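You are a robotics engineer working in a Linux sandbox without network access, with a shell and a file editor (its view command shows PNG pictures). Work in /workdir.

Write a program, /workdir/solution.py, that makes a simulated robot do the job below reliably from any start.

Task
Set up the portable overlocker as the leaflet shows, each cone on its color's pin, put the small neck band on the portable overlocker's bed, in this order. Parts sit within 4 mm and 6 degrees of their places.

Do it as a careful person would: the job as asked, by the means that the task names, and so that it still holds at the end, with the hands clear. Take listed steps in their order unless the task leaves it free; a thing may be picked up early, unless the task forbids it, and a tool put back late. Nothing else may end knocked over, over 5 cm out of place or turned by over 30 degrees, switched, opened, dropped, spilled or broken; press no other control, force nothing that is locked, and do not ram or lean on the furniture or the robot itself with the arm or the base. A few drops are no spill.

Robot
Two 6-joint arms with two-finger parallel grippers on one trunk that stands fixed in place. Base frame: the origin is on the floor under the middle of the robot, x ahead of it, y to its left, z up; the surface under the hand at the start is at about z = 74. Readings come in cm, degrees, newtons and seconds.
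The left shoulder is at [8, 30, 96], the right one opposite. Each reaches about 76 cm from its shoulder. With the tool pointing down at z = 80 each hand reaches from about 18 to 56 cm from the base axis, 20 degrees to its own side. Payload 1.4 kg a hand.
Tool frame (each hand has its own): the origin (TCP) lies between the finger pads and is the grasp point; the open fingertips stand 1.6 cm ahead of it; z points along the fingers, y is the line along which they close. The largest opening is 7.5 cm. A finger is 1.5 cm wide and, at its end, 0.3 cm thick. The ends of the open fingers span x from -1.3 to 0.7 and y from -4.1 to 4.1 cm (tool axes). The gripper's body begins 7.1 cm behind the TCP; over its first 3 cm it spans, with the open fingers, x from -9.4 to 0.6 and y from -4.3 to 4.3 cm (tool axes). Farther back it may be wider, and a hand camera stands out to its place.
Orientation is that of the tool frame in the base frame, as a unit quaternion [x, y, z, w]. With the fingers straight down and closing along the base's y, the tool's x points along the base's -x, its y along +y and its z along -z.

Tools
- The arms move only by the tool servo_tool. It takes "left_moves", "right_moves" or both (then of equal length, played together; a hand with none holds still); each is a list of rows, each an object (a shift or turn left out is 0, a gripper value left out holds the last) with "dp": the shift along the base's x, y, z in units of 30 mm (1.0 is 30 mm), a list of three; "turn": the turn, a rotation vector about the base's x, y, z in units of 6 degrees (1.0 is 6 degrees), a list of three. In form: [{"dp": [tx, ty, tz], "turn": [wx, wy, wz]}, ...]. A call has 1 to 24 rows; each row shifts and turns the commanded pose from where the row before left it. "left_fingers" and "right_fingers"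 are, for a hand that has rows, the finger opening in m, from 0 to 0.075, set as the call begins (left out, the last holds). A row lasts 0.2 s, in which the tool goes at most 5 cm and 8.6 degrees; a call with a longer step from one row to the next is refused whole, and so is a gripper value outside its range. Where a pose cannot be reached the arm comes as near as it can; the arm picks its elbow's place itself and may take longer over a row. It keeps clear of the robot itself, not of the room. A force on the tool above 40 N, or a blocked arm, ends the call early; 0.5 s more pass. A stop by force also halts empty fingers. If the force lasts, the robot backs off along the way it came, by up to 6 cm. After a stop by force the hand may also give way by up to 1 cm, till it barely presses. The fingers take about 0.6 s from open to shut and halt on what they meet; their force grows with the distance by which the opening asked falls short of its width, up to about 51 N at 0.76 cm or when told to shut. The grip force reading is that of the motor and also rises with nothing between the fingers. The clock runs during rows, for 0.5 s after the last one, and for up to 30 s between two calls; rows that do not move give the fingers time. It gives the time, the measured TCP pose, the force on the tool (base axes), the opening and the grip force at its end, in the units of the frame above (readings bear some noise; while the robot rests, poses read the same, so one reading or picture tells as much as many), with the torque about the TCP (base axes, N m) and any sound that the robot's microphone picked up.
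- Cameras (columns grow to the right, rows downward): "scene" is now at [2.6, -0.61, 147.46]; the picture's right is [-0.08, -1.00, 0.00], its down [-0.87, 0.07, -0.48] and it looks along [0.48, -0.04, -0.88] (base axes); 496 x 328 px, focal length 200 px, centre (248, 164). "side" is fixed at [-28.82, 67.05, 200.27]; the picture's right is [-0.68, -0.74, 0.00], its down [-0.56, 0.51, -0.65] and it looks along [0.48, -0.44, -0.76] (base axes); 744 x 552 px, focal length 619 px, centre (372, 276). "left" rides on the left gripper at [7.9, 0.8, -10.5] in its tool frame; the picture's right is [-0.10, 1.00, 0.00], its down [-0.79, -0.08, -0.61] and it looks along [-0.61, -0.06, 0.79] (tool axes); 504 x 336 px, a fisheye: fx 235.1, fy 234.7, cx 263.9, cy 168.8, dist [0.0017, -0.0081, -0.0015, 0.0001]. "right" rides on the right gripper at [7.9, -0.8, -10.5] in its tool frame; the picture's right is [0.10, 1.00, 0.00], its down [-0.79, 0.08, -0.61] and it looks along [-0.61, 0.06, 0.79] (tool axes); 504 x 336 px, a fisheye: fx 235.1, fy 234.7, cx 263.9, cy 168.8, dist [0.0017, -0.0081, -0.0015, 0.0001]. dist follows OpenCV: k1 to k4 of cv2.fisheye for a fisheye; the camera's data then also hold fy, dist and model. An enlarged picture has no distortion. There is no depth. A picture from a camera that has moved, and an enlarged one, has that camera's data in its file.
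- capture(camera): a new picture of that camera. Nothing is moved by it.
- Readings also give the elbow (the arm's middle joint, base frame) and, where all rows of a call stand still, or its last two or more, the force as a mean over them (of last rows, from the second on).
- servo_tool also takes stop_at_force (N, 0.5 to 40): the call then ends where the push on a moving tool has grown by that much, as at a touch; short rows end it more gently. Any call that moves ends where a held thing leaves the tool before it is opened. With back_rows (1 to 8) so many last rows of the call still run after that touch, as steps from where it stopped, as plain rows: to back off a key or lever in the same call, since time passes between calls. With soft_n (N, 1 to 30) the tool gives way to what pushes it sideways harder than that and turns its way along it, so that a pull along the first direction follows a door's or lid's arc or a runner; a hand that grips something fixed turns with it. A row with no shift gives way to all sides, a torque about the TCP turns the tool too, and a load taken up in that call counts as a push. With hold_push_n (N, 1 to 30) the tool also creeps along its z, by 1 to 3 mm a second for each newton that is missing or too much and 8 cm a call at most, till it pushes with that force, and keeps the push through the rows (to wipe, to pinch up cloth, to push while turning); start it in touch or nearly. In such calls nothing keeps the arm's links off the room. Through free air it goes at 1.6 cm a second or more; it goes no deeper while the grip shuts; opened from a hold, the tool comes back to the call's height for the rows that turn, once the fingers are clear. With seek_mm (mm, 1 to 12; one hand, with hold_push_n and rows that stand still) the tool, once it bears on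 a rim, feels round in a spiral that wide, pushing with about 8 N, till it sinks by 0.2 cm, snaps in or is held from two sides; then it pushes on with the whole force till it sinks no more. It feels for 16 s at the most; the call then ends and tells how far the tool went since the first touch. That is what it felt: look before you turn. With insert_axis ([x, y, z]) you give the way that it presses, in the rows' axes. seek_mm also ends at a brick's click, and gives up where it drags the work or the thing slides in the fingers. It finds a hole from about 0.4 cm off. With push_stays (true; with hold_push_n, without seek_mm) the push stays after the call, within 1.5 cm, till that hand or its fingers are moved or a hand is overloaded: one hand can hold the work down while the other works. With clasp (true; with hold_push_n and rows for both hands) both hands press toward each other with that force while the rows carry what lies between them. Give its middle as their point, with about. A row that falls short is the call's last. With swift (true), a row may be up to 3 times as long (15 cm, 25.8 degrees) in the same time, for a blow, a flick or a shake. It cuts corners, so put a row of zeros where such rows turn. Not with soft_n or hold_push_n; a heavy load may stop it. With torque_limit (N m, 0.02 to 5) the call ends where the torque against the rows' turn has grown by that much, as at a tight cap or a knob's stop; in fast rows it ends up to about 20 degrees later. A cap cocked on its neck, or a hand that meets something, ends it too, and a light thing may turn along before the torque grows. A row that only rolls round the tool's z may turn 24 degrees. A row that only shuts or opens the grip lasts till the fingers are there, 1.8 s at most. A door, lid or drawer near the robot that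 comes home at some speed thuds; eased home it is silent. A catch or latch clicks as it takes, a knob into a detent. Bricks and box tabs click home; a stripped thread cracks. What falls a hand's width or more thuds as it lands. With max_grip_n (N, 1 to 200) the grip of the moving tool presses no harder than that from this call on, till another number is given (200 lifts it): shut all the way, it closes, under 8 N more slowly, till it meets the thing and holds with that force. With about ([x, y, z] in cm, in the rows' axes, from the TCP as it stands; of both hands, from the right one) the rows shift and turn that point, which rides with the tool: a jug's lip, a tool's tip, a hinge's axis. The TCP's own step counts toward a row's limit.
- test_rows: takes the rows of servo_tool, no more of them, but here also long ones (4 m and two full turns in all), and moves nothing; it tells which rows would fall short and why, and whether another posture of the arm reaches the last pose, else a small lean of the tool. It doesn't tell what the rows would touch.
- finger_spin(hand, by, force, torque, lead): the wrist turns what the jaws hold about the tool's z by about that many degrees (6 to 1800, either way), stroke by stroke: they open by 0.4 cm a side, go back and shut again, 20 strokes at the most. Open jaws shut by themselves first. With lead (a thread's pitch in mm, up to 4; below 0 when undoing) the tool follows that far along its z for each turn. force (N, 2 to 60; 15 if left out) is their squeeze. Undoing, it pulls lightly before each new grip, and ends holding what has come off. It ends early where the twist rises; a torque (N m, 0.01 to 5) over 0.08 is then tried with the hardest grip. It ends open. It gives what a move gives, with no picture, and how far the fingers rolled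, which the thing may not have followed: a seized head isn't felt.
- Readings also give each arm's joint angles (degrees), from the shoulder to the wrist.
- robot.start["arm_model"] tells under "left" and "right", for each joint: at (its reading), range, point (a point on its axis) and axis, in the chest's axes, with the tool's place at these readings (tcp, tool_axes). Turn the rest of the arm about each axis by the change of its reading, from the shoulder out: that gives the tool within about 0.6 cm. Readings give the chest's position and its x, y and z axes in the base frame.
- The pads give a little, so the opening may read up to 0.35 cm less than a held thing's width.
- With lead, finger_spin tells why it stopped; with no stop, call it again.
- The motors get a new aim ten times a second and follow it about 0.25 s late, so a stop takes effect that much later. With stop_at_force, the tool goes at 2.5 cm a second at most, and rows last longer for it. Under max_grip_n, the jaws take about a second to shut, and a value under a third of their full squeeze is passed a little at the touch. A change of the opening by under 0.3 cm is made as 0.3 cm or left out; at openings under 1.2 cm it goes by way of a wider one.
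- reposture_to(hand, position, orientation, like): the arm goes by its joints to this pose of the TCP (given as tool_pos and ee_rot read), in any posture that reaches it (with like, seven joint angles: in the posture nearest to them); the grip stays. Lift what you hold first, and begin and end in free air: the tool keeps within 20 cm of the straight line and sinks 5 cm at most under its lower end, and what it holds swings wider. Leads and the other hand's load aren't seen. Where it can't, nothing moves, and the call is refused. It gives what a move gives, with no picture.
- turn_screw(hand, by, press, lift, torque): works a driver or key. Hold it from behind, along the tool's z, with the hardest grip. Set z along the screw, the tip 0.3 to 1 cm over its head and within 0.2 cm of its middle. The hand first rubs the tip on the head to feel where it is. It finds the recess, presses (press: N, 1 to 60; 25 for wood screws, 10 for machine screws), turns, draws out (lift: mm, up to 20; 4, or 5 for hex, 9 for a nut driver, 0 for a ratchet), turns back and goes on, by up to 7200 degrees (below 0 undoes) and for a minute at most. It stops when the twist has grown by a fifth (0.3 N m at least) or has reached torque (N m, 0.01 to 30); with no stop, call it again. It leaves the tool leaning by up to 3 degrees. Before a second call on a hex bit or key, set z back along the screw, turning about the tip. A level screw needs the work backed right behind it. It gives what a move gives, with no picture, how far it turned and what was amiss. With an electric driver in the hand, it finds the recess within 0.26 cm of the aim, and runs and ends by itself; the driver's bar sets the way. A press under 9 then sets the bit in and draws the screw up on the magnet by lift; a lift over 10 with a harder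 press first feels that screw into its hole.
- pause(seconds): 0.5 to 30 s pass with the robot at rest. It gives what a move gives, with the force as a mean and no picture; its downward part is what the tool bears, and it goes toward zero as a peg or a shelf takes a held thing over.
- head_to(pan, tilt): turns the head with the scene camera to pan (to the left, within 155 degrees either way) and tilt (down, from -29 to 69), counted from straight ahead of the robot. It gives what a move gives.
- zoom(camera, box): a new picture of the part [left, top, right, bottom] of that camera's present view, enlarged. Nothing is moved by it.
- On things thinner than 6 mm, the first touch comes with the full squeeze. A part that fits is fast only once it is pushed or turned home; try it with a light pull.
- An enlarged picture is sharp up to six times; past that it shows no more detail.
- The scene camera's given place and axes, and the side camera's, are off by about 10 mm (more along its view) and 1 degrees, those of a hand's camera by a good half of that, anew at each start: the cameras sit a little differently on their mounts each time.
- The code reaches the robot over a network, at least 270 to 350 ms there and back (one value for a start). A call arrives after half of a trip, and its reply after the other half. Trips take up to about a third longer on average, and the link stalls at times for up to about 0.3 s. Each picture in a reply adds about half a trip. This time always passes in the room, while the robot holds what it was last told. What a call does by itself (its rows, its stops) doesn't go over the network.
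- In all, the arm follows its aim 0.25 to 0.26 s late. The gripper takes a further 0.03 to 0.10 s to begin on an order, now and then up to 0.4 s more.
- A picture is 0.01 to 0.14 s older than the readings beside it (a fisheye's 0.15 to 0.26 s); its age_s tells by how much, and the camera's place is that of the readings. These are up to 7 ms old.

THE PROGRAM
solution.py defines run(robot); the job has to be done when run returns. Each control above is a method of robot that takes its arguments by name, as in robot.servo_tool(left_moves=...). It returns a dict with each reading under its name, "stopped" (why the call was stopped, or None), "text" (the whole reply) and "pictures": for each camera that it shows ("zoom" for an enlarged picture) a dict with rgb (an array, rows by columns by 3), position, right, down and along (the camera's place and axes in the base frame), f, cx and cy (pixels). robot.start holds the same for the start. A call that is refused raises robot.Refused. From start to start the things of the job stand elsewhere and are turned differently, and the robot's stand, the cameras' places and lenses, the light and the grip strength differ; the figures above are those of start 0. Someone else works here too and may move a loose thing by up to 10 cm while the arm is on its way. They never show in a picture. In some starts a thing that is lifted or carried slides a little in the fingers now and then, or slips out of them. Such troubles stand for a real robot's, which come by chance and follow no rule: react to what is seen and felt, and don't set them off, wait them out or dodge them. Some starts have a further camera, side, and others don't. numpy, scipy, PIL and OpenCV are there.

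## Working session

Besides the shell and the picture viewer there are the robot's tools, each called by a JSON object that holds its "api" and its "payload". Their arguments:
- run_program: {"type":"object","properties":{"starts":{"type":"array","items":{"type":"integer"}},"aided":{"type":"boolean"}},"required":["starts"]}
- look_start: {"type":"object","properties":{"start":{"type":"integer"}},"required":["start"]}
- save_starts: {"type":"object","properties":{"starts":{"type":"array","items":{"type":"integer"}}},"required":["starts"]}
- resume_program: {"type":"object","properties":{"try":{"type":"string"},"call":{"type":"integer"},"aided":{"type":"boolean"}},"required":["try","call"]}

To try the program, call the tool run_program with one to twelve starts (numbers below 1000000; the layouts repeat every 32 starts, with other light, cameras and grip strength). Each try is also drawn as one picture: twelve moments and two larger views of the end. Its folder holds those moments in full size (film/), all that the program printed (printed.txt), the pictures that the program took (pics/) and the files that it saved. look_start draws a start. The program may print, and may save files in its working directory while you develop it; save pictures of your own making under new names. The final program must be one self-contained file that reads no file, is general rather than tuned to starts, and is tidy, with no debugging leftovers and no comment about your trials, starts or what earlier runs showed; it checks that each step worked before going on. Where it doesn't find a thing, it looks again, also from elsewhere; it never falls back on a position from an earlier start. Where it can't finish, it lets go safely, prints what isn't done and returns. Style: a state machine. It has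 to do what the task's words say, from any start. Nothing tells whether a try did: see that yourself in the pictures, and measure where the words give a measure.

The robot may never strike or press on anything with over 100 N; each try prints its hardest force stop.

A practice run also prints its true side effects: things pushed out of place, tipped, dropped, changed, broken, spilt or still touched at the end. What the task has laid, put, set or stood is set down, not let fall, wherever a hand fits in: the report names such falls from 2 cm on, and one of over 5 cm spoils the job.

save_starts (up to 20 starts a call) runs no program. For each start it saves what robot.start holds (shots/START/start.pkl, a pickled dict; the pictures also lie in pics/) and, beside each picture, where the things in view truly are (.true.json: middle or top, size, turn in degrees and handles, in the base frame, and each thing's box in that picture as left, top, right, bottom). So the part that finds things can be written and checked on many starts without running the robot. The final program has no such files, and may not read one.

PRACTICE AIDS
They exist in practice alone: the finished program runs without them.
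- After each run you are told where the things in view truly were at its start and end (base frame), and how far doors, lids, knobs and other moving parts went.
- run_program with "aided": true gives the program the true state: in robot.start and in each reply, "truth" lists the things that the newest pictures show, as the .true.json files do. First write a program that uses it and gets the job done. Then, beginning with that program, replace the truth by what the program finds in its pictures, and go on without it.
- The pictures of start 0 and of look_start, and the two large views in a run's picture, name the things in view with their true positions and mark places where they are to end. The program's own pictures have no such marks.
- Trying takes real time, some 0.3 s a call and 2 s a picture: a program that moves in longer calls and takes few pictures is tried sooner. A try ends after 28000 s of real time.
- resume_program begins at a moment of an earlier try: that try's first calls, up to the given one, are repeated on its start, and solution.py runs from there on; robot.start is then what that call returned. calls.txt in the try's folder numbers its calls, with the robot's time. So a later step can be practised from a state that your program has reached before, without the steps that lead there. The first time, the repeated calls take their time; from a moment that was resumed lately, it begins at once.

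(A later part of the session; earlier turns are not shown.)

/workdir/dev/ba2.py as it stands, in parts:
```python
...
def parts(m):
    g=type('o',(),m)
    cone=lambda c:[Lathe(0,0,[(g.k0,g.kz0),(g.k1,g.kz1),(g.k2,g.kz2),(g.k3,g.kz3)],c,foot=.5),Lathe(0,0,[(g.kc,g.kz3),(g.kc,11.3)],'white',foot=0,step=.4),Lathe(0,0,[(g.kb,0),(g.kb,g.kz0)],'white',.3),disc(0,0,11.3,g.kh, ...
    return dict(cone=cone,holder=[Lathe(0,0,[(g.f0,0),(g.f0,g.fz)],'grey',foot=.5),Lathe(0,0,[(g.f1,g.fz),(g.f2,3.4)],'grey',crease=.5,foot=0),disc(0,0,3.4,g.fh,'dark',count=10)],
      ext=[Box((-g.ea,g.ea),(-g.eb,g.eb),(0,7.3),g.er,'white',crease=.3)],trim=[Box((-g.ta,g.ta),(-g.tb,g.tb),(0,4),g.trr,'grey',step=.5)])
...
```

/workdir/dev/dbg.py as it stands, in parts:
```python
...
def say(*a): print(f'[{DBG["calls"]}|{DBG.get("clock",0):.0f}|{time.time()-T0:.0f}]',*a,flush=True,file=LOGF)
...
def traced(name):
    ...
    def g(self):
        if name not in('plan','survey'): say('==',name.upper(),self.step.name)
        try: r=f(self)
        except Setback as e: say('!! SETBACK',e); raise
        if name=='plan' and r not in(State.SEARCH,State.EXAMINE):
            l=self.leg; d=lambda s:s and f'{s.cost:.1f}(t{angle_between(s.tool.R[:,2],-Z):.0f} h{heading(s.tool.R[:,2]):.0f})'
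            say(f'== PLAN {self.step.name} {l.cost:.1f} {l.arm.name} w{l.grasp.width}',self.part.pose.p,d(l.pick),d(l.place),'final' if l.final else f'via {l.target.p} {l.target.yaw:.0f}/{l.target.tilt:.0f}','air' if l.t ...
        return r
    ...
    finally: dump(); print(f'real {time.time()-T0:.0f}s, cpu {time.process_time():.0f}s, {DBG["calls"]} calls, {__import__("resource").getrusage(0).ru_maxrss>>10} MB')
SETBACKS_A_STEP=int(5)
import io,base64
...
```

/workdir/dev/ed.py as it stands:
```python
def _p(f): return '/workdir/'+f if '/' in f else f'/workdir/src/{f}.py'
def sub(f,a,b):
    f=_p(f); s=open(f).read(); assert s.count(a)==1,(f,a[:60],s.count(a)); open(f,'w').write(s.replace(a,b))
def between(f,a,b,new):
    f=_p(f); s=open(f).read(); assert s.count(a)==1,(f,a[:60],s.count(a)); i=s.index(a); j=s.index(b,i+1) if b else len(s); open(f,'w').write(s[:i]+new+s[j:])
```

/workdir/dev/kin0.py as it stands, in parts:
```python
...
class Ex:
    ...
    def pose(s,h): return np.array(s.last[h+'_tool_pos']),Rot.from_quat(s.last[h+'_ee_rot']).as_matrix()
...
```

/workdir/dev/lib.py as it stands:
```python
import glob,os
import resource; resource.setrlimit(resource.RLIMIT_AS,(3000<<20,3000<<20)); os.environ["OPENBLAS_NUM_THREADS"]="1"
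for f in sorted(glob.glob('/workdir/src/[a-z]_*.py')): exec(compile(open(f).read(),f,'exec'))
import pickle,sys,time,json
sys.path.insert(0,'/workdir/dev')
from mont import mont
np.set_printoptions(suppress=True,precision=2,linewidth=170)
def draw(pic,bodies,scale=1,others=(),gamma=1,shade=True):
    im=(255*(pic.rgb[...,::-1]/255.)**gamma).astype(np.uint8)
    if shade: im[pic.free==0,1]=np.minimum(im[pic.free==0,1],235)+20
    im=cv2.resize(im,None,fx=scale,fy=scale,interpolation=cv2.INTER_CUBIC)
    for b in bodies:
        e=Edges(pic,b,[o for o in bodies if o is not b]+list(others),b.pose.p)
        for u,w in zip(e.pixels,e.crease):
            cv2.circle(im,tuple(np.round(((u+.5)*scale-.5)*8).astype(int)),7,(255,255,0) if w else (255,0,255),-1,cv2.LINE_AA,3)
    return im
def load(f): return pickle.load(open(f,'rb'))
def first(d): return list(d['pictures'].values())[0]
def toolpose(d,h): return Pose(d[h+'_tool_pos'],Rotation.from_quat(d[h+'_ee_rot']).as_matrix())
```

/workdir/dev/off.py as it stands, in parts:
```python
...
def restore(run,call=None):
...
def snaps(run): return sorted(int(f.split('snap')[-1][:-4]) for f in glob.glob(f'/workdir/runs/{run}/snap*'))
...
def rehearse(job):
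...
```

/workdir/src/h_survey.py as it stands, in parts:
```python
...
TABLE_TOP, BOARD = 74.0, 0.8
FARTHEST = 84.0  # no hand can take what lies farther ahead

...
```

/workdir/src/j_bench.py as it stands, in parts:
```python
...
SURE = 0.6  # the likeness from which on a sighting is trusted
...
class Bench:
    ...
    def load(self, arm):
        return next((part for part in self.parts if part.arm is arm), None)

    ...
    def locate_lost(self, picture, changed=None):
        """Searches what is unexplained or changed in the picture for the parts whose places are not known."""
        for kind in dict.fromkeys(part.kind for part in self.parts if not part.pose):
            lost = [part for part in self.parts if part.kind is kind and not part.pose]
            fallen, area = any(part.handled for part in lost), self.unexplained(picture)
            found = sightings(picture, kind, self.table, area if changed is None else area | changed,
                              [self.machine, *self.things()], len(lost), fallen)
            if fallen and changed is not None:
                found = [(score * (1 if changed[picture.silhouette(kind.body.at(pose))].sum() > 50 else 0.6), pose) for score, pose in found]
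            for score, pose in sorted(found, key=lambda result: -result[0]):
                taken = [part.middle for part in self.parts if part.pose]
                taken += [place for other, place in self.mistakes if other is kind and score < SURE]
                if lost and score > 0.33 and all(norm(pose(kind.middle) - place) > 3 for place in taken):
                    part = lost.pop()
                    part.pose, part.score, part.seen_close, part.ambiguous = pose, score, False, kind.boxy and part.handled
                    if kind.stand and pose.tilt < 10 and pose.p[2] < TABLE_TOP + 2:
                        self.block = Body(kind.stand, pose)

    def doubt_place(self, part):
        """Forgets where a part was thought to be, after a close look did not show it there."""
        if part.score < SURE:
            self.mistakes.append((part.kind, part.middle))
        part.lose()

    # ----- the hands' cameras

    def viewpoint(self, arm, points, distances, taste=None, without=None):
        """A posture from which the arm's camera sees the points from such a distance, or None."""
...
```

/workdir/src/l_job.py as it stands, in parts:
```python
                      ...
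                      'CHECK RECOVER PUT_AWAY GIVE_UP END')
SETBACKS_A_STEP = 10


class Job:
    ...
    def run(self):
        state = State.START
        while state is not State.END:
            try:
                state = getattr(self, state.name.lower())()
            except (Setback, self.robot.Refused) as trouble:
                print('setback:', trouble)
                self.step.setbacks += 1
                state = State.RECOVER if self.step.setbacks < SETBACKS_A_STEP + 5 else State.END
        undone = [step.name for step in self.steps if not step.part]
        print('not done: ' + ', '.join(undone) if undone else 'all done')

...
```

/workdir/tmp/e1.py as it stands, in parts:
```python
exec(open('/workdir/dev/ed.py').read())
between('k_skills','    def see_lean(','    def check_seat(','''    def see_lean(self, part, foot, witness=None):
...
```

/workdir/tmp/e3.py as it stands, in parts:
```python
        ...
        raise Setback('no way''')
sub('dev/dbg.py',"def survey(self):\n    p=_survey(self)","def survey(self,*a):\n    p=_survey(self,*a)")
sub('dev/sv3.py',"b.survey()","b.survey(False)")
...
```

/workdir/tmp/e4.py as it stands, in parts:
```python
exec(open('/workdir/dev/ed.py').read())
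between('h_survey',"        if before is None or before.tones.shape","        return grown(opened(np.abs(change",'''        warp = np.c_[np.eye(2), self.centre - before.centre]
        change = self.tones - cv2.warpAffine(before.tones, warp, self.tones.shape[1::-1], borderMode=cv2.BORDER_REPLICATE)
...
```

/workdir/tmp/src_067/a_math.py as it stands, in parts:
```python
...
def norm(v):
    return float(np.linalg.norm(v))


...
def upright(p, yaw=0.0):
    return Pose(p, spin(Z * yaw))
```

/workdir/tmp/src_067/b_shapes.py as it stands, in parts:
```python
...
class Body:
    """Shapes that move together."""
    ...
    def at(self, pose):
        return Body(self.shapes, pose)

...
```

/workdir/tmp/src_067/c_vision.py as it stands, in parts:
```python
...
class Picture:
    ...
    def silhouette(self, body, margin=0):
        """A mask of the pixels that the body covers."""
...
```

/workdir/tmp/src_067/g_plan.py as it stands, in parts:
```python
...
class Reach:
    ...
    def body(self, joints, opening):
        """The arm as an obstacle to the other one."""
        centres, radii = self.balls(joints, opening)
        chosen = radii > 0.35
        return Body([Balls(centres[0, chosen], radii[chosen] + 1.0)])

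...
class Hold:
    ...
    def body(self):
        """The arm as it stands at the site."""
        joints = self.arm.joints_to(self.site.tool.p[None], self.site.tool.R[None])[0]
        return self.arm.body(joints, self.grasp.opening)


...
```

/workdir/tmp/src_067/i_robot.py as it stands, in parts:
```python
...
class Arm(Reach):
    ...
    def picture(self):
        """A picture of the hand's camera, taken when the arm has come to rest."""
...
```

```bash
cd /workdir; cat > tmp/t2.py <<'E'
exec(open('/workdir/dev/off.py').read().split("if __name__")[0])
run='067_start149'; c=snaps(run)[-1]; print(c)
for z,x in ((None,None),(74.0,None),(73.44,32)):
    job=restore(run,c); part=job.hands.parts[-1]; job.steps[-1].setbacks=0; job.steps[-1].part=None; part.seat=None
    print(part.pose.p,part.pose.yaw,part.pose.tilt)
    if z: part.pose=upright((x or part.pose.p[0],part.pose.p[1],z),part.pose.yaw)
    print(z,x,rehearse(job))
mx={}
for n in range(32):
    for f in glob.glob(f'/workdir/shots/{n}/pics/*.true.json'):
        for t in json.load(open(f))['things']:
            if 'centre' in t: k=t['name'].split()[-1]; lo,hi=mx.get(k,(99,0)); mx[k]=(min(lo,t['centre'][0]),max(hi,t['centre'][0]))
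print(mx)
E
python tmp/t2.py
```

```text
665
[ 28.19 -22.37  73.33] 9.08404756829476 2.8320603811713845
None None no way to bring the neck band to its place 1s
[ 28.19 -22.37  73.33] 9.08404756829476 2.8320603811713845
74.0 None no way to bring the neck band to its place 1s
[ 28.19 -22.37  73.33] 9.08404756829476 2.8320603811713845
73.44 32 no way to bring the neck band to its place 1s
{'holder': (20.5, 46.9), 'cone': (34.5, 69.5), 'tree': (45.4, 59.2), 'extension': (45.8, 59.8), 'catcher': (45.6, 58.9), 'band': (26.5, 36.5), 'board': (34.8, 59.0), 'cardigan': (49.4, 59.5), 'shorts': (47.5, 57.5), 'overlocker': (48.5, 48.5)}
```

```bash
cd /workdir; python - <<'E'
exec(open('/workdir/dev/ed.py').read())
sub('h_survey','FARTHEST = 84.0','FARTHEST = 79.0')
between('j_bench','''            if fallen and changed is not None:
                found = [(score''','''    def doubt_place''','''            if fallen and changed is not None:
                found = [(score * (1 if changed[picture.silhouette(kind.body.at(pose))].sum() > 50 else 0.6), pose)
                         for score, pose in found]
            for score, pose in sorted(found, key=lambda result: -result[0]):
                if lost and score > 0.33 and self.is_possible(kind, pose, score, fallen):
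                    part = lost.pop()
                    part.pose, part.score, part.seen_close, part.ambiguous = pose, score, False, kind.boxy and part.handled
                    if kind.stand and pose.tilt < 10 and pose.p[2] < TABLE_TOP + 2:
                        self.block = Body(kind.stand, pose)

    def is_possible(self, kind, pose, score, fallen):
        """Whether a sighting has room, has not been disproved and, if it needs a stand, is near one."""
        if fallen and kind.stand and pose.tilt < 45:
            if all(norm(pose.p - stand.pose.p) > 7 for stand in (self.block, self.machine) if stand):
                return False
        taken = [part.middle for part in self.parts if part.pose]
        taken += [place for other, place in self.mistakes if other is kind and score < SURE]
        return all(norm(pose(kind.middle) - place) > 3 for place in taken)

''')
sub('l_job','''            except (Setback, self.robot.Refused) as trouble:''','''            except (Setback, self.robot.Refused, *UNREADABLE) as trouble:''')
sub('l_job','''SETBACKS_A_STEP = 10
''','''SETBACKS_A_STEP = 10
UNREADABLE = (ValueError, IndexError, cv2.error)  # what a picture that shows nothing of use may raise
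''')
E
sed -n 215,320p src/g_plan.py; cat dev/build.py
```

```text
            if not best or not thorough and best.cost > 3.5 + 4 * (not best.final):
                best = self.detour(stops, aloft, thorough, best.cost - DETOUR_COST if best else np.inf) or best
        return best


DETOUR_COST = 1.0
JOINT_TRAVEL = np.array([0.7, 0.7, 0.6, 0.4, 0.3, 0.2])  # roughly the hand's way in cm per degree
PATH_MARGIN = 2.0
OVER_TABLE = 27.0  # from this x on, a load is carried well inside the table's front edge


def travel(a, b):
    return np.linalg.norm((a - b) * JOINT_TRAVEL, axis=-1)


class Course:
    """The search for joint waypoints from start to goal that keep clear of the obstacles and tip the hand little."""

    def __init__(self, reach, start, goal, opening, obstacles, load):
        self.side, self.ends, self.margin = reach.side, np.array([start, goal]), PATH_MARGIN
        self.clearance = lambda joints: reach.clearance(joints, opening, obstacles, load)
        ends = Posture(self.side, self.ends)
        self.end_gaps, self.end_ups = self.clearance(self.ends), ends.R[:, 2]
        self.brink = -np.inf if load is None else min(ends.p[:, 0].min() - 2, OVER_TABLE)
        self.tipping = angle_between(*self.end_ups) + (110 if load is None else 60)

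    def strays(self, joints):
        """Whether the hand is tipped far from how it is at the ends, the arm needlessly stretched, or a load off the table."""
        posture = Posture(self.side, joints)
        tipped = np.degrees(np.arccos(np.clip(posture.R[:, 2] @ self.end_ups.T, -1, 1))).sum(1)
        return (tipped > self.tipping) | (joints[:, 2] < min(self.ends[:, 2].min() - 8, 45)) | (posture.p[:, 0] < self.brink)

    def free_share(self, a, b):
        """How much of the way from a to b is clear; near the ends less room has to do."""
        count = int(travel(a, b)) + 1
        joints = a + np.outer(np.arange(1, count + 1) / count, b - a)
        needed = (self.end_gaps + 0.12 * travel(joints[:, None], self.ends)).min(1) - 0.15
        blocked = (self.clearance(joints) < np.minimum(needed, self.margin)) | self.strays(joints)
        return blocked.argmax() / count if blocked.any() else 1.0

    def passable(self, a, b):
        return self.free_share(a, b) == 1

    def arches(self):
        """Ways that go up, across and down, the shortest first."""
        ends, paths = Posture(self.side, self.ends), []
        for rise, back, level in product((4, 8, 13, 19, 26, 34), (0, 8), (0, 1)):
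            heights = rise + level * (ends.p[:, 2].max() - ends.p[:, 2])
            shifts = np.outer(heights, Z) - back * ends.outward
            (low, low_room), (high, room) = (joints_for(self.side, ends.p + k * shifts, ends.R) for k in (0.4, 1))
            if min(*low_room, *room) > 3:
                paths.append(np.array([self.ends[0], low[0], high[0], high[1], low[1], self.ends[1]]))
        return sorted(paths, key=lambda path: travel(path[1:], path[:-1]).sum())

    def landmarks(self, generator, count):
        """Random postures round the straight way, mostly over it and nearer to the robot; some lie close to its ends."""
        shares = generator.uniform(-0.3, 1.3, (count, 1))
        way = Posture(self.side, self.ends[0] + np.clip(shares, 0, 1) * (self.ends[1] - self.ends[0]))
        scale = np.where(np.abs(shares - 0.5) > 0.5, generator.uniform(0.1, 0.7, (count, 1)), 1)
        p = way.p + scale * generator.uniform([-25, -15, -4], [12, 15, 30], (count, 3))
        R = spins(scale * generator.normal(0, [10, 10, 35], (count, 3))) @ way.R
        joints, room = joints_for(self.side, p, R)
        return joints[(room > 4) & ~self.strays(joints)]

    def grown(self, generator, tries):
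        """A way where two random trees from the ends meet, or None."""
        trees = [[[end]] for end in self.ends]
        for turn, target in enumerate(self.landmarks(generator, 4 * tries)[:tries]):
            joined = []
            for tree in trees[::1 if turn % 2 else -1]:
                branch = tree[travel(np.array([path[-1] for path in tree]), target).argmin()]
                share = self.free_share(branch[-1], target)
                target = branch[-1] + (1 if share == 1 else 0.7 * share) * (target - branch[-1])
                if travel(branch[-1], target) < 1 and share < 1:
                    break
                tree.append(branch + [target])
                joined.append(share == 1)
            if joined[1:] == [True]:
                return trees[0][-1] + trees[1][-1][-2::-1]
        return None

    def shortened(self, path, generator, tries):
        path = list(path)
        for _ in range(tries):
            if len(path) > 2:
                i, j = np.sort(generator.choice(len(path) - 1, 2, replace=False))
                a, b = (path[k] + np.clip(generator.uniform(-0.5, 1.5), 0, 1) * (path[k + 1] - path[k]) for k in (i, j))
                if self.passable(a, b):
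                    path = path[:i + 1] + [a, b] + path[j + 1:]
                    path = path[:1] + [q for p, q in zip(path, path[1:]) if travel(p, q) > 1e-6]
        return path

    def find(self, generator, margin):
        self.margin = margin
        for path in [self.ends, *self.arches()]:
            if all(self.passable(path[k], path[k + 1]) for k in np.argsort(-travel(path[1:], path[:-1]))):
                return list(path)
        for share, self.brink in ((1.4, self.brink), (0.9, self.brink), (1.2, -np.inf), (0.5, -np.inf)):
            self.margin = share * margin
            path = self.grown(generator, 700)
            if path is not None:
                return self.shortened(path, generator, 120)
        return None
import glob,sys,base64,pickle
s=''.join(open(f).read() for f in sorted(glob.glob('/workdir/src/[a-z]_*.py')))
for f in sys.argv[1:]:
    if '@' in f:
        run,call=f.split('@'); d=glob.glob(f'/workdir/runs/{run}*')[0]
        st=pickle.load(open('/workdir/shots/0/start.pkl','rb')); st={k:v for k,v in st.items() if k.startswith(('left','right','pictures'))}
        st['pictures']={k:{**v,'rgb':v['rgb'][:40,:40].copy()} for k,v in st['pictures'].items() if k in('left','right')}
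        s+=f'\nRESUME=({call},{base64.b64encode(open(f"{d}/snap{call}.pkl","rb").read())})\nRESUME_START=pickle.loads(base64.b64decode({base64.b64encode(pickle.dumps(st))}))\n'
    else: s+='\n\n'+open('/workdir/dev/'+f+'.py').read()
open('/workdir/solution.py','w').write(s); compile(s,'solution.py','exec'); print(s.count('\n'),'lines',len(s)//1000,'kB')
```

```bash
cd /workdir; python - <<'E'
exec(open('/workdir/dev/ed.py').read())
sub('dev/dbg.py',"        except Setback as e: say('!! SETBACK',e); raise\n","        except Setback as e: say('!! SETBACK',e); raise\n        except Exception as e: say('!! SETBACK EXC',traceback.format_exc()); raise\n")
sub('dev/dbg.py',"SETBACKS_A_STEP=int(5)","SETBACKS_A_STEP=int(7)")
E
python dev/build.py dbg; cat dev/sm
```

```text
2946 lines 151 kB
#!/bin/bash
# summary of runs: sm 030
for d in /workdir/runs/$1*/; do echo "## $(basename $d) $(tail -2 $d/printed.txt | tr '\n' ' ' | cut -c1-150)"; grep -E "SETBACK|left the tool|REFUSED|SOUND| via |yield" $d/log.txt | sed 's/  */ /g; s/; the commanded.*//; s/|[0-9]*|[0-9]*\]/]/' | cut -c1-130 | head -${2:-12}; done
```

{"api": "run_program", "payload": {"starts": [150,145,147,127,151,152], "aided": true}}

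```text
start 150: the program ran to its end; ended at 1490 s after 892 calls; force stops 0; side effects: none; picture: runs/068_start150/film.png
truly, at the start (base frame, cm): cone holder middle [22.5, 57.8, 76.5], turned 90.0 degrees; thread cone middle [46.5, 49.0, 80.4], turned 90.0 degrees; cone holder middle [22.5, 49.2, 76.5], turned 90.0 degrees; thread cone middle [37.9, 60.7, 80.4], turned -158.0 degrees; cone holder middle [25.3, 66.8, 75.7], turned 100.0 degrees; thread cone middle [49.2, 57.5, 80.4], turned -125.0 degrees; cone holder middle [29.5, 49.2, 76.5], turned 90.0 degrees; thread cone middle [37.5, 49.0, 80.4], turned 90.0 degrees; thread tree middle [45.4, -16.9, 89.0], turned -1.0 degrees; bed extension middle [45.8, -1.9, 78.4], turned -91.0 degrees; trim catcher middle [45.6, -10.1, 76.8], turned -1.0 degrees; small neck band middle [26.5, -4.3, 74.2], its own corners [[23.0, -12.2, 74.1], [29.6, -12.3, 74.1], [29.9, -12.2, 74.2], [23.3, -12.2, 74.3]], 55% lying open; portable overlocker's bed top [26.7, 21.7, 83.5], turned 0.0 degrees; orange shorts middle [47.5, -29.5, 78.2], its own corners (two of the hem, then the upper outer ends) [[42.7, -26.7, 74.1], [46.1, -35.1, 74.1], [51.3, -31.9, 74.4], [51.2, -27.0, 74.1]], the middle of its top edge [54.9, -27.5, 74.2], 19% lying open; cone board middle [35.0, 53.5, 75.1], turned -90.0 degrees; fittings board middle [45.6, -9.1, 76.0], turned -91.0 degrees
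truly, at the end (base frame, cm): cone holder middle [25.6, 38.7, 79.2], turned 50.0 degrees; thread cone middle [25.7, 38.8, 83.5], turned 65.0 degrees; cone holder middle [32.6, 38.7, 79.2], turned 49.0 degrees; thread cone middle [32.6, 38.7, 83.5], turned 172.0 degrees; cone holder middle [43.0, 38.7, 79.2], turned 49.0 degrees; thread cone middle [43.0, 38.6, 83.5], turned -139.0 degrees; cone holder middle [50.0, 38.7, 79.2], turned 89.0 degrees; thread cone middle [50.1, 38.8, 83.5], turned 75.0 degrees; thread tree middle [40.2, -14.9, 75.6], turned -21.0 degrees; bed extension middle [24.7, 21.8, 79.8], turned 0.0 degrees; trim catcher middle [47.4, 8.8, 77.2], turned -180.0 degrees; small neck band middle [26.5, -4.3, 74.2], its own corners [[23.0, -12.2, 74.1], [29.6, -12.3, 74.1], [29.9, -12.2, 74.2], [23.3, -12.2, 74.3]], 55% lying open; portable overlocker's bed top [26.7, 21.7, 83.5], turned 0.0 degrees
setback: the thread tree does not go in
setback: no way to bring the thread tree to its place
setback: the thread tree does not go in
setback: no place to put the thread tree down
setback: no place to put the thread tree down
setback: no place to put the thread tree down
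setback: no place to put the thread tree down
setback: no place to put the thread tree down
setback: no place to put the thread tree down
not done: thread tree, neck band
real 1100s, cpu 143s, 892 calls, 417 MB

start 145: the program ran to its end; ended at 968 s after 577 calls; force stops 0; side effects: none; picture: runs/068_start145/film.png
truly, at the start (base frame, cm): cone holder middle [27.5, 32.8, 76.5], turned 90.0 degrees; thread cone middle [51.5, 24.0, 80.4], turned 90.0 degrees; cone holder middle [27.5, 24.2, 76.5], turned 90.0 degrees; thread cone middle [44.2, 32.7, 80.4], turned 92.0 degrees; cone holder middle [34.5, 32.8, 76.5], turned 90.0 degrees; thread cone middle [61.6, 25.5, 79.6], turned 144.0 degrees; cone holder middle [34.5, 24.2, 76.5], turned 90.0 degrees; thread cone middle [42.5, 24.0, 80.4], turned 90.0 degrees; thread tree middle [51.7, -40.2, 89.0], turned -9.0 degrees; bed extension middle [54.1, -25.5, 78.4], turned -99.0 degrees; trim catcher middle [52.8, -33.6, 76.8], turned -9.0 degrees; small neck band middle [31.5, -29.3, 74.2], its own corners [[28.0, -37.2, 74.1], [34.6, -37.3, 74.1], [34.9, -37.2, 74.2], [28.3, -37.2, 74.3]], 55% lying open; portable overlocker's bed top [31.7, -3.3, 83.5], turned 0.0 degrees; cone board middle [40.0, 28.5, 75.1], turned -90.0 degrees; fittings board middle [52.9, -32.6, 76.0], turned -99.0 degrees; grey cardigan middle [54.5, 50.9, 76.8], its own corners (two of the hem, then the upper outer ends) [[55.3, 58.3, 74.3], [61.5, 43.0, 74.3], [54.4, 45.4, 74.5], [48.8, 51.1, 74.2]], the middle of its top edge [60.3, 53.6, 74.2], 16% lying open
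truly, at the end (base frame, cm): cone holder middle [37.6, 13.7, 79.2], turned 74.0 degrees; thread cone middle [30.7, 13.6, 83.5], turned 65.0 degrees; cone holder middle [30.6, 13.7, 79.2], turned 89.0 degrees; thread cone middle [37.6, 13.7, 83.5], turned 61.0 degrees; cone holder middle [55.0, 13.7, 79.2], turned 65.0 degrees; thread cone middle [48.1, 13.6, 83.5], turned 128.0 degrees; cone holder middle [47.9, 13.7, 79.2], turned 80.0 degrees; thread cone middle [55.1, 13.6, 83.5], turned 81.0 degrees; thread tree middle [42.7, 13.7, 91.7], turned 0.0 degrees; bed extension middle [29.6, -3.3, 79.8], turned 1.0 degrees; trim catcher middle [52.4, -16.0, 77.2], turned 179.0 degrees; small neck band middle [31.9, -2.9, 84.8], its own corners [[33.9, 4.7, 83.6], [30.1, 4.5, 83.6], [29.3, 4.7, 84.9], [34.6, 5.1, 85.0]], 45% lying open; portable overlocker's bed top [31.7, -3.3, 83.5], turned 0.0 degrees
all done
real 719s, cpu 90s, 577 calls, 442 MB

start 147: the program ran to its end; ended at 1021 s after 579 calls; force stops 0; side effects: none; picture: runs/068_start147/film.png
truly, at the start (base frame, cm): cone holder middle [27.5, 32.8, 76.5], turned 90.0 degrees; thread cone middle [50.6, 29.4, 80.4], turned 51.0 degrees; cone holder middle [27.5, 24.2, 76.5], turned 90.0 degrees; thread cone middle [42.5, 33.0, 80.4], turned 90.0 degrees; cone holder middle [26.0, 40.5, 75.7], turned -25.0 degrees; thread cone middle [60.5, 26.9, 79.6], turned 59.0 degrees; cone holder middle [34.5, 24.2, 76.5], turned 90.0 degrees; thread cone middle [42.5, 24.0, 80.4], turned 90.0 degrees; thread tree middle [54.1, -40.5, 89.0], turned 5.0 degrees; bed extension middle [52.9, -25.6, 78.4], turned -85.0 degrees; trim catcher middle [53.5, -33.8, 76.8], turned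 5.0 degrees; small neck band middle [31.5, -29.3, 74.2], its own corners [[28.0, -37.2, 74.1], [34.6, -37.3, 74.1], [34.9, -37.2, 74.2], [28.3, -37.2, 74.3]], 55% lying open; portable overlocker's bed top [31.7, -3.3, 83.5], turned 0.0 degrees; cone board middle [40.0, 28.5, 75.1], turned -90.0 degrees; fittings board middle [53.4, -32.8, 76.0], turned -85.0 degrees; grey cardigan middle [54.5, 50.9, 76.8], its own corners (two of the hem, then the upper outer ends) [[55.3, 58.3, 74.3], [61.5, 43.0, 74.3], [54.4, 45.4, 74.5], [48.8, 51.1, 74.2]], the middle of its top edge [60.3, 53.6, 74.2], 16% lying open
truly, at the end (base frame, cm): cone holder middle [37.6, 13.7, 79.2], turned 46.0 degrees; thread cone middle [30.8, 13.7, 83.5], turned 20.0 degrees; cone holder middle [48.0, 13.7, 79.2], turned 107.0 degrees; thread cone middle [37.6, 13.4, 83.5], turned 50.0 degrees; cone holder middle [30.5, 13.7, 79.2], turned -94.0 degrees; thread cone middle [48.1, 13.5, 83.5], turned 39.0 degrees; cone holder middle [55.0, 13.7, 79.2], turned 76.0 degrees; thread cone middle [55.1, 13.6, 83.5], turned 76.0 degrees; thread tree middle [42.7, 13.8, 91.7], turned 0.0 degrees; bed extension middle [29.5, -3.4, 79.8], turned 0.0 degrees; trim catcher middle [52.4, -16.2, 77.2], turned 0.0 degrees; small neck band middle [32.1, -4.2, 84.0], its own corners [[30.9, -12.4, 83.6], [37.4, -11.1, 83.7], [34.9, -12.0, 83.8], [28.3, -12.2, 83.6]], 59% lying open; portable overlocker's bed top [31.7, -3.3, 83.5], turned 0.0 degrees
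all done
real 727s, cpu 100s, 579 calls, 423 MB

start 127: the program ran to its end; ended at 1122 s after 701 calls; force stops 0; side effects: none; picture: runs/068_start127/film.png
truly, at the start (base frame, cm): cone holder middle [32.6, 28.0, 76.5], turned 90.0 degrees; thread cone middle [60.1, 19.0, 80.4], turned -146.0 degrees; cone holder middle [32.6, 19.4, 76.5], turned 90.0 degrees; thread cone middle [49.2, 30.3, 80.4], turned 104.0 degrees; cone holder middle [39.6, 28.0, 76.5], turned 90.0 degrees; thread cone middle [56.6, 28.1, 80.4], turned 90.0 degrees; cone holder middle [39.6, 19.4, 76.5], turned 90.0 degrees; thread cone middle [47.6, 19.1, 80.4], turned 90.0 degrees; thread tree middle [56.4, -47.2, 89.0], turned -5.0 degrees; bed extension middle [58.7, -32.6, 78.4], turned -95.0 degrees; trim catcher middle [56.9, -40.5, 76.8], turned -5.0 degrees; small neck band middle [36.5, -34.3, 74.2], its own corners [[33.0, -42.2, 74.1], [39.6, -42.3, 74.1], [39.9, -42.2, 74.2], [33.3, -42.2, 74.3]], 55% lying open; portable overlocker's bed top [36.7, -8.3, 83.5], turned 0.0 degrees; cone board middle [45.1, 23.6, 75.1], turned -90.0 degrees; grey cardigan middle [59.5, 45.9, 76.8], its own corners (two of the hem, then the upper outer ends) [[60.3, 53.3, 74.3], [66.5, 38.0, 74.3], [59.4, 40.4, 74.5], [53.8, 46.1, 74.2]], the middle of its top edge [65.3, 48.6, 74.2], 16% lying open; orange shorts middle [57.5, -59.5, 78.2], its own corners (two of the hem, then the upper outer ends) [[52.7, -56.7, 74.1], [56.1, -65.1, 74.1], [61.3, -61.9, 74.4], [61.2, -57.0, 74.1]], the middle of its top edge [64.9, -57.5, 74.2], 19% lying open
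truly, at the end (base frame, cm): cone holder middle [42.6, 8.7, 79.2], turned 70.0 degrees; thread cone middle [35.7, 8.6, 83.5], turned -177.0 degrees; cone holder middle [35.6, 8.7, 79.2], turned 89.0 degrees; thread cone middle [42.5, 8.6, 83.5], turned 74.0 degrees; cone holder middle [60.0, 8.7, 79.2], turned 70.0 degrees; thread cone middle [53.0, 8.6, 83.5], turned 60.0 degrees; cone holder middle [52.9, 8.7, 79.2], turned 81.0 degrees; thread cone middle [60.1, 8.6, 83.5], turned 85.0 degrees; thread tree middle [47.7, 8.6, 91.7], turned 0.0 degrees; bed extension middle [34.6, -8.2, 79.8], turned 0.0 degrees; trim catcher middle [57.4, -21.2, 77.2], turned 0.0 degrees; small neck band middle [38.5, -8.8, 84.0], its own corners [[42.3, -1.4, 84.1], [35.8, -1.2, 83.6], [31.5, -3.1, 83.6], [37.5, -0.5, 83.7]], 65% lying open; portable overlocker's bed top [36.7, -8.3, 83.5], turned 0.0 degrees
setback: the green cone did not come up
all done
real 827s, cpu 96s, 701 calls, 422 MB

start 151: the program ran to its end; ended at 906 s after 552 calls; force stops 0; side effects: none; picture: runs/068_start151/film.png
truly, at the start (base frame, cm): cone holder middle [32.5, 27.8, 76.5], turned 90.0 degrees; thread cone middle [59.3, 18.4, 80.4], turned 103.0 degrees; cone holder middle [32.5, 19.2, 76.5], turned 90.0 degrees; thread cone middle [47.5, 28.0, 80.4], turned 90.0 degrees; cone holder middle [39.6, 32.2, 76.3], turned -43.0 degrees; thread cone middle [56.5, 28.0, 80.4], turned 90.0 degrees; cone holder middle [39.5, 19.2, 76.5], turned 90.0 degrees; thread cone middle [49.2, 18.5, 80.4], turned 13.0 degrees; thread tree middle [55.9, -45.6, 89.0], turned -2.0 degrees; bed extension middle [56.5, -30.6, 78.4], turned -92.0 degrees; trim catcher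 middle [56.2, -38.8, 76.8], turned -2.0 degrees; small neck band middle [36.5, -34.3, 74.2], its own corners [[33.0, -42.2, 74.1], [39.6, -42.3, 74.1], [39.9, -42.2, 74.2], [33.3, -42.2, 74.3]], 55% lying open; portable overlocker's bed top [36.7, -8.3, 83.5], turned 0.0 degrees; cone board middle [45.0, 23.5, 75.1], turned -90.0 degrees; grey cardigan middle [59.5, 45.9, 76.8], its own corners (two of the hem, then the upper outer ends) [[60.3, 53.3, 74.3], [66.5, 38.0, 74.3], [59.4, 40.4, 74.5], [53.8, 46.1, 74.2]], the middle of its top edge [65.3, 48.6, 74.2], 16% lying open; orange shorts middle [57.5, -59.5, 78.2], its own corners (two of the hem, then the upper outer ends) [[52.7, -56.7, 74.1], [56.1, -65.1, 74.1], [61.3, -61.9, 74.4], [61.2, -57.0, 74.1]], the middle of its top edge [64.9, -57.5, 74.2], 19% lying open
truly, at the end (base frame, cm): cone holder middle [35.5, 8.7, 79.2], turned 76.0 degrees; thread cone middle [35.6, 8.5, 83.5], turned 85.0 degrees; cone holder middle [42.5, 8.6, 79.2], turned 89.0 degrees; thread cone middle [42.6, 8.7, 83.5], turned 66.0 degrees; cone holder middle [60.0, 8.7, 79.2], turned -128.0 degrees; thread cone middle [53.1, 8.6, 83.5], turned 70.0 degrees; cone holder middle [53.0, 8.7, 79.2], turned 88.0 degrees; thread cone middle [60.1, 8.6, 83.5], turned 9.0 degrees; thread tree middle [47.7, 8.7, 91.7], turned 1.0 degrees; bed extension middle [34.6, -8.3, 79.8], turned 0.0 degrees; trim catcher middle [57.4, -21.1, 77.2], turned 1.0 degrees; small neck band middle [37.9, -8.5, 84.0], its own corners [[42.0, -1.5, 84.4], [35.9, -0.5, 83.6], [33.6, -1.1, 83.6], [40.0, -0.3, 83.9]], 58% lying open; portable overlocker's bed top [36.7, -8.3, 83.5], turned 0.0 degrees
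all done
real 678s, cpu 85s, 552 calls, 423 MB

start 152: the program ran to its end; ended at 1044 s after 616 calls; force stops 0; side effects: none; picture: runs/068_start152/film.png
truly, at the start (base frame, cm): cone holder middle [27.5, 32.8, 76.5], turned 90.0 degrees; thread cone middle [51.5, 24.0, 80.4], turned 90.0 degrees; cone holder middle [27.5, 24.2, 76.5], turned 90.0 degrees; thread cone middle [42.8, 32.9, 80.4], turned 88.0 degrees; cone holder middle [34.5, 32.8, 76.5], turned 90.0 degrees; thread cone middle [55.1, 34.7, 80.4], turned -145.0 degrees; cone holder middle [34.5, 24.2, 76.5], turned 90.0 degrees; thread cone middle [42.5, 24.0, 80.4], turned 90.0 degrees; thread tree middle [51.6, -39.5, 89.0], turned 4.0 degrees; bed extension middle [50.5, -24.6, 78.4], turned -86.0 degrees; trim catcher middle [56.8, -31.8, 76.8], turned -161.0 degrees; small neck band middle [31.5, -29.3, 74.2], its own corners [[28.0, -37.2, 74.1], [34.6, -37.3, 74.1], [34.9, -37.2, 74.2], [28.3, -37.2, 74.3]], 55% lying open; portable overlocker's bed top [31.7, -3.3, 83.5], turned 0.0 degrees; cone board middle [40.0, 28.5, 75.1], turned -90.0 degrees; fittings board middle [51.0, -31.8, 76.0], turned -86.0 degrees; grey cardigan middle [54.5, 50.9, 76.8], its own corners (two of the hem, then the upper outer ends) [[55.3, 58.3, 74.3], [61.5, 43.0, 74.3], [54.4, 45.4, 74.5], [48.8, 51.1, 74.2]], the middle of its top edge [60.3, 53.6, 74.2], 16% lying open
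truly, at the end (base frame, cm): cone holder middle [37.5, 13.6, 79.2], turned 19.0 degrees; thread cone middle [30.7, 13.5, 83.5], turned 60.0 degrees; cone holder middle [30.5, 13.7, 79.2], turned 111.0 degrees; thread cone middle [37.6, 13.5, 83.5], turned 47.0 degrees; cone holder middle [48.0, 13.7, 79.2], turned 59.0 degrees; thread cone middle [48.0, 13.7, 83.5], turned -170.0 degrees; cone holder middle [54.9, 13.7, 79.2], turned 81.0 degrees; thread cone middle [55.1, 13.5, 83.5], turned 81.0 degrees; thread tree middle [42.7, 13.7, 91.7], turned 0.0 degrees; bed extension middle [29.5, -3.4, 79.8], turned 0.0 degrees; trim catcher middle [52.4, -16.2, 77.2], turned -180.0 degrees; small neck band middle [31.6, -3.1, 84.2], its own corners [[36.7, 2.8, 83.6], [30.6, 4.8, 83.6], [26.3, 3.6, 83.5], [32.5, 5.2, 83.9]], 58% lying open; portable overlocker's bed top [31.7, -3.3, 83.5], turned 0.0 degrees
all done
real 788s, cpu 111s, 616 calls, 424 MB
```

```bash
cd /workdir; grep -n "PLAN thread" runs/068_start150/log.txt | head -3; awk '/PLAN thread/{f=1} f' runs/068_start150/log.txt | cut -c1-190 | head -90
```

```text
214:[468|847|568] == PLAN thread tree 3.4 left w1.45 [ 45.03 -17.68  74.15] 0.3(t84 h-31) 3.0(t83 h-30) final  
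[468|847|568] == PLAN thread tree 3.4 left w1.45 [ 45.03 -17.68  74.15] 0.3(t84 h-31) 3.0(t83 h-30) final  
[468|847|568] == APPROACH thread tree
[472|869|574] learn left q0.00 n0 
[472|869|574] refit thread tree q0.66 at [  7.86 -55.93   0.59] t1.3 y-1.8 d0.64/0.6 err [ 0.14 -0.02 -0.21] true tilt 1 yaw -1.0
[472|869|574] == GRASP thread tree
[476|874|577] learn left q0.00 n0 
[476|874|577] refit thread tree q0.56 at [  7.91 -55.78   0.59] t1.2 y-1.8 d0.15/0.1 err [ 0.21  0.11 -0.21] true tilt 1 yaw -1.0
[478|879|578] grip 1.41 of 1.45
[482|888|584] BARE 1.0 [([45.4, -9.0, 76.0], 0)]
[483|888|585] learn left q0.00 n0 
[483|888|585] refit thread tree q0.71 at [  7.56 -55.52   6.01] t1.5 y-2.0 d0.11/0.4 err [0.17 0.07 0.  ] true tilt 1 yaw -2.0
[483|888|585] == CARRY thread tree
[486|900|593] refit thread tree q0.97 at [-0.16 -0.13  8.82] t0.4 y-0.1 d0.12/0.5 err [ 0.13 -0.14 -0.08] true tilt 0 yaw 1.0
[486|900|593] == SEAT thread tree
[497|914|606] refit thread tree q0.80 at [0.38 0.49 8.65] t1.4 y-0.6 d0.84/1.3 err [ 0.37  0.45 -0.15] true tilt 0 yaw 0.0
[506|923|613] refit thread tree q0.82 at [-0.02 -0.07  7.87] t0.4 y0.0 d0.07/0.3 err [ 0.38  0.53 -0.23] true tilt 2 yaw 1.0
[511|938|623] lower F3 from [-0.02 -0.1   3.55] h 2.92 [0.58 0.01] [-3. -2.  4.]
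[519|943|631] refit thread tree q0.83 at [ 0.02 -0.01  7.77] t0.6 y-0.5 d0.13/0.6 err [ 0.43  0.5  -0.23] true tilt 1 yaw 1.0
[529|953|640] refit thread tree q0.82 at [0.09 0.12 7.84] t0.5 y-0.3 d0.15/0.5 err [ 0.44  0.52 -0.26] true tilt 1 yaw 1.0
[534|968|652] lower F3 from [0.06 0.08 3.5 ] h 2.83 [ 0.6  -0.04] [-2. -1.  7.]
[544|974|662] refit thread tree q0.81 at [-0.28  0.08  7.6 ] t1.2 y-0.3 d0.43/1.3 err [ 0.41  0.53 -0.3 ] true tilt 2 yaw 1.0
[554|984|671] refit thread tree q0.78 at [-0.02  0.36  7.83] t0.5 y-0.5 d0.24/1.0 err [ 0.5   0.66 -0.28] true tilt 1 yaw 1.0
[558|998|681] lower F3 from [-0.13  0.09  3.43] h 2.76 [0.68 0.07] [-2. -1. 10.]
[566|1002|689] refit thread tree q0.81 at [-0.72 -0.18  7.33] t1.7 y0.1 d0.61/2.0 err [ 0.39  0.49 -0.27] true tilt 3 yaw 1.0
[576|1012|698] refit thread tree q0.79 at [-0.05  0.26  7.84] t0.5 y0.3 d0.16/0.3 err [ 0.45  0.6  -0.26] true tilt 2 yaw 1.0
[581|1026|713] lower F3 from [0.07 0.07 3.51] h 2.87 [0.68 0.26] [2. 1. 1.]
[589|1031|721] refit thread tree q0.80 at [-0.16  0.13  7.6 ] t1.2 y-0.2 d0.26/1.1 err [ 0.42  0.56 -0.3 ] true tilt 2 yaw 1.0
[597|1039|728] refit thread tree q0.79 at [0.06 0.05 7.89] t0.3 y-0.2 d0.14/0.6 err [ 0.44  0.57 -0.21] true tilt 1 yaw 1.0
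[602|1054|742] lower F3 from [ 0.06 -0.08  3.4 ] h 2.82 [0.73 0.04] [-0. -0.  6.]
[612|1060|751] refit thread tree q0.82 at [-0.28 -0.21  7.53] t1.2 y-0.2 d0.37/1.3 err [ 0.42  0.56 -0.27] true tilt 2 yaw 1.0
[622|1070|760] refit thread tree q0.81 at [-0.22 -0.15  7.85] t0.5 y0.1 d0.09/0.2 err [ 0.35  0.54 -0.25] true tilt 1 yaw 1.0
[627|1085|772] lower F3 from [-0.06 -0.2   3.5 ] h 2.85 [ 0.4  -0.06] [-1. -1.  3.]
[635|1090|780] refit thread tree q0.80 at [-0.42 -0.24  7.66] t1.0 y-0.2 d0.29/0.9 err [ 0.43  0.46 -0.24] true tilt 2 yaw 1.0
[645|1099|789] refit thread tree q0.81 at [-0.13  0.4   7.95] t0.5 y-0.0 d0.24/0.5 err [ 0.49  0.59 -0.25] true tilt 1 yaw 1.0
[650|1114|800] lower F3 from [-0.29  0.22  3.48] h 2.84 [0.18 0.3 ] [ 1. -0.  7.]
[658|1118|808] refit thread tree q0.80 at [-0.6  -0.16  7.68] t1.2 y-0.7 d0.25/0.7 err [ 0.36  0.51 -0.22] true tilt 2 yaw 0.0
[666|1126|815] refit thread tree q0.83 at [-0.   -0.05  8.03] t0.2 y0.4 d0.22/0.3 err [ 0.27  0.41 -0.17] true tilt 1 yaw 1.0
[671|1141|827] lower F3 from [ 0.21 -0.21  3.47] h 2.98 [0.97 0.03] [0. 0. 4.]
[672|1142|829] !! SETBACK the thread tree does not go in
[672|1142|829] == RECOVER thread tree
[674|1144|831] refit thread tree q0.77 at [-0.66 -0.77  8.07] t3.2 y0.0 d0.96/3.0 err [0.02 0.24 0.35] true tilt 2 yaw 0.0
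[674|1144|835] !! SETBACK no way to bring the thread tree to its place
[674|1144|835] == RECOVER thread tree
[675|1151|838] == PUT_AWAY thread tree
[686|1183|861] learn right q0.00 n0 
[689|1183|864] refit thread tree q0.72 at [  8.38 -55.83   5.81] t1.8 y-1.1 d0.31/1.0 err [-0.26  0.04  0.4 ] true tilt 2 yaw -1.0
[696|1193|868] learn right q0.00 n0 
[702|1198|875] refit thread tree q0.70 at [  8.17 -55.92   4.39] t0.8 y-1.3 d0.05/0.0 err [-0.23  0.08  0.39] true tilt 1 yaw -1.0
[706|1215|882] lower F3 from [ 0.27 -0.47  4.11] h 4.01 [ 0.78 -1.06] [-1.  2.  6.]
[711|1222|888] learn right q0.00 n2 
[714|1222|891] refit thread tree q0.67 at [  8.56 -56.4    4.36] t2.2 y-1.5 d0.57/2.1 err [-0.32  0.05  0.34] true tilt 2 yaw -2.0
[718|1228|894] learn right q0.00 n1 
[724|1233|901] refit thread tree q0.63 at [  8.28 -56.19   4.37] t1.7 y-1.6 d0.11/0.5 err [-0.3   0.    0.37] true tilt 1 yaw -2.0
[727|1244|906] lower F3 from [ 0.26 -0.35  4.01] h 4.01 [ 0.34 -0.42] [0. 1. 5.]
[734|1253|914] learn right q0.00 n0 
[737|1253|917] refit thread tree q0.63 at [  8.02 -55.87   4.36] t0.7 y-1.0 d0.48/1.7 err [-0.3   0.08  0.36] true tilt 1 yaw -1.0
[741|1259|921] learn right q0.00 n0 
[747|1264|929] refit thread tree q0.61 at [  8.09 -55.65   4.32] t0.3 y-1.0 d0.18/0.6 err [-0.34  0.13  0.32] true tilt 0 yaw -1.0
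[750|1276|934] lower F3 from [ 0.23 -0.03  4.09] h 4.07 [ 0.27 -0.19] [-1.  3.  6.]
[755|1282|940] learn right q0.00 n0 
[758|1282|943] refit thread tree q0.62 at [  7.87 -55.85   4.39] t1.3 y-1.6 d0.57/2.0 err [-0.27  0.06  0.39] true tilt 1 yaw -2.0
[760|1287|946] learn right q0.00 n0 
[766|1292|953] refit thread tree q0.62 at [  7.86 -55.94   4.41] t1.2 y-1.3 d0.12/0.3 err [-0.31  0.04  0.4 ] true tilt 1 yaw -1.0
[773|1304|962] learn right q0.00 n0 
[776|1304|965] refit thread tree q0.61 at [  8.12 -55.97   4.37] t0.8 y-1.5 d0.14/0.5 err [-0.37  0.13  0.36] true tilt 1 yaw -2.0
[779|1315|970] lower F3 from [ 0.39 -0.23  4.09] h 4.07 [ 0.48 -0.32] [-2.  3.  6.]
[783|1318|973] learn right q0.00 n0 
[789|1324|980] refit thread tree q0.61 at [  8.11 -55.99   4.31] t1.2 y-1.4 d0.53/2.3 err [-0.25  0.08  0.3 ] true tilt 1 yaw -1.0
[796|1336|989] learn right q0.00 n0 
[799|1336|991] refit thread tree q0.61 at [  8.01 -55.95   4.32] t1.2 y-1.5 d0.15/0.2 err [-0.26  0.02  0.32] true tilt 1 yaw -2.0
[801|1340|993] learn right q0.00 n0 
[807|1346|1001] refit thread tree q0.61 at [  8.36 -55.86   4.28] t0.2 y-1.1 d0.22/0.5 err [-0.22  0.08  0.28] true tilt 0 yaw -1.0
[810|1356|1006] lower F3 from [ 0.42 -0.29  4.01] h 3.98 [ 0.65 -0.48] [-0.  1.  5.]
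[817|1365|1014] learn right q0.00 n0 
[820|1365|1016] refit thread tree q0.63 at [  8.16 -55.96   4.34] t1.0 y-1.4 d0.63/2.3 err [-0.26  0.02  0.33] true tilt 1 yaw -2.0
[822|1369|1018] learn right q0.00 n0 
[828|1375|1025] refit thread tree q0.62 at [  8.09 -55.94   4.32] t1.1 y-1.4 d0.04/0.2 err [-0.31  0.03  0.32] true tilt 1 yaw -2.0
[831|1386|1030] lower F3 from [ 0.18 -0.18  3.99] h 4.00 [ 0.33 -0.36] [-2.  4.  7.]
[838|1394|1037] learn right q0.00 n0 
[841|1394|1040] refit thread tree q0.59 at [  8.23 -56.01   4.25] t0.6 y-1.1 d0.30/1.0 err [-0.19  0.13  0.25] true tilt 1 yaw -1.0
[845|1401|1044] learn right q0.00 n0 
[851|1406|1051] refit thread tree q0.70 at [  7.71 -56.01   4.37] t1.3 y-1.9 d0.40/1.2 err [-0.27  0.01  0.37] true tilt 1 yaw -2.0
[854|1417|1056] lower F3 from [-0.14 -0.24  4.05] h 4.02 [-0.08 -0.26] [-1.  3.  5.]
[861|1426|1063] learn right q0.00 n0 
[864|1426|1066] refit thread tree q0.68 at [  7.81 -55.92   4.3 ] t1.0 y-1.2 d0.29/1.1 err [-0.25  0.01  0.3 ] true tilt 1 yaw -1.0
[868|1432|1070] learn right q0.00 n2 
[874|1438|1076] refit thread tree q0.60 at [  8.27 -56.12   4.22] t0.2 y-1.0 d0.11/0.5 err [-0.22  0.03  0.22] true tilt 0 yaw -1.0
[877|1448|1081] lower F3 from [ 0.41 -0.4   3.97] h 3.93 [ 0.56 -0.53] [-3.  2.  7.]
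[878|1450|1081] !! SETBACK the thread tree does not go in
[878|1450|1081] == RECOVER thread tree
```

```bash
cd /workdir; ls runs/068_start150/o0497* runs/068_start150/o0486*; python - <<'E'
import cv2,glob,numpy as np
fs=sorted(glob.glob('/workdir/runs/068_start150/o0506_*'))
ims=[cv2.resize(cv2.imread(f),(620,414) ,interpolation=cv2.INTER_AREA) for f in fs]
while len(ims)%2: ims.append(0*ims[0])
cv2.imwrite('/workdir/tmp/m.png',np.vstack([np.hstack(ims[i:i+2]) for i in range(0,len(ims),2)]))
E
```

```text
runs/068_start150/o0486_tree0.jpg
runs/068_start150/o0497_tree0.jpg
runs/068_start150/o0497_tree1.jpg
runs/068_start150/o0497_tree2.jpg
runs/068_start150/o0497_tree3.jpg
runs/068_start150/o0497_tree4.jpg
runs/068_start150/o0497_tree5.jpg
```

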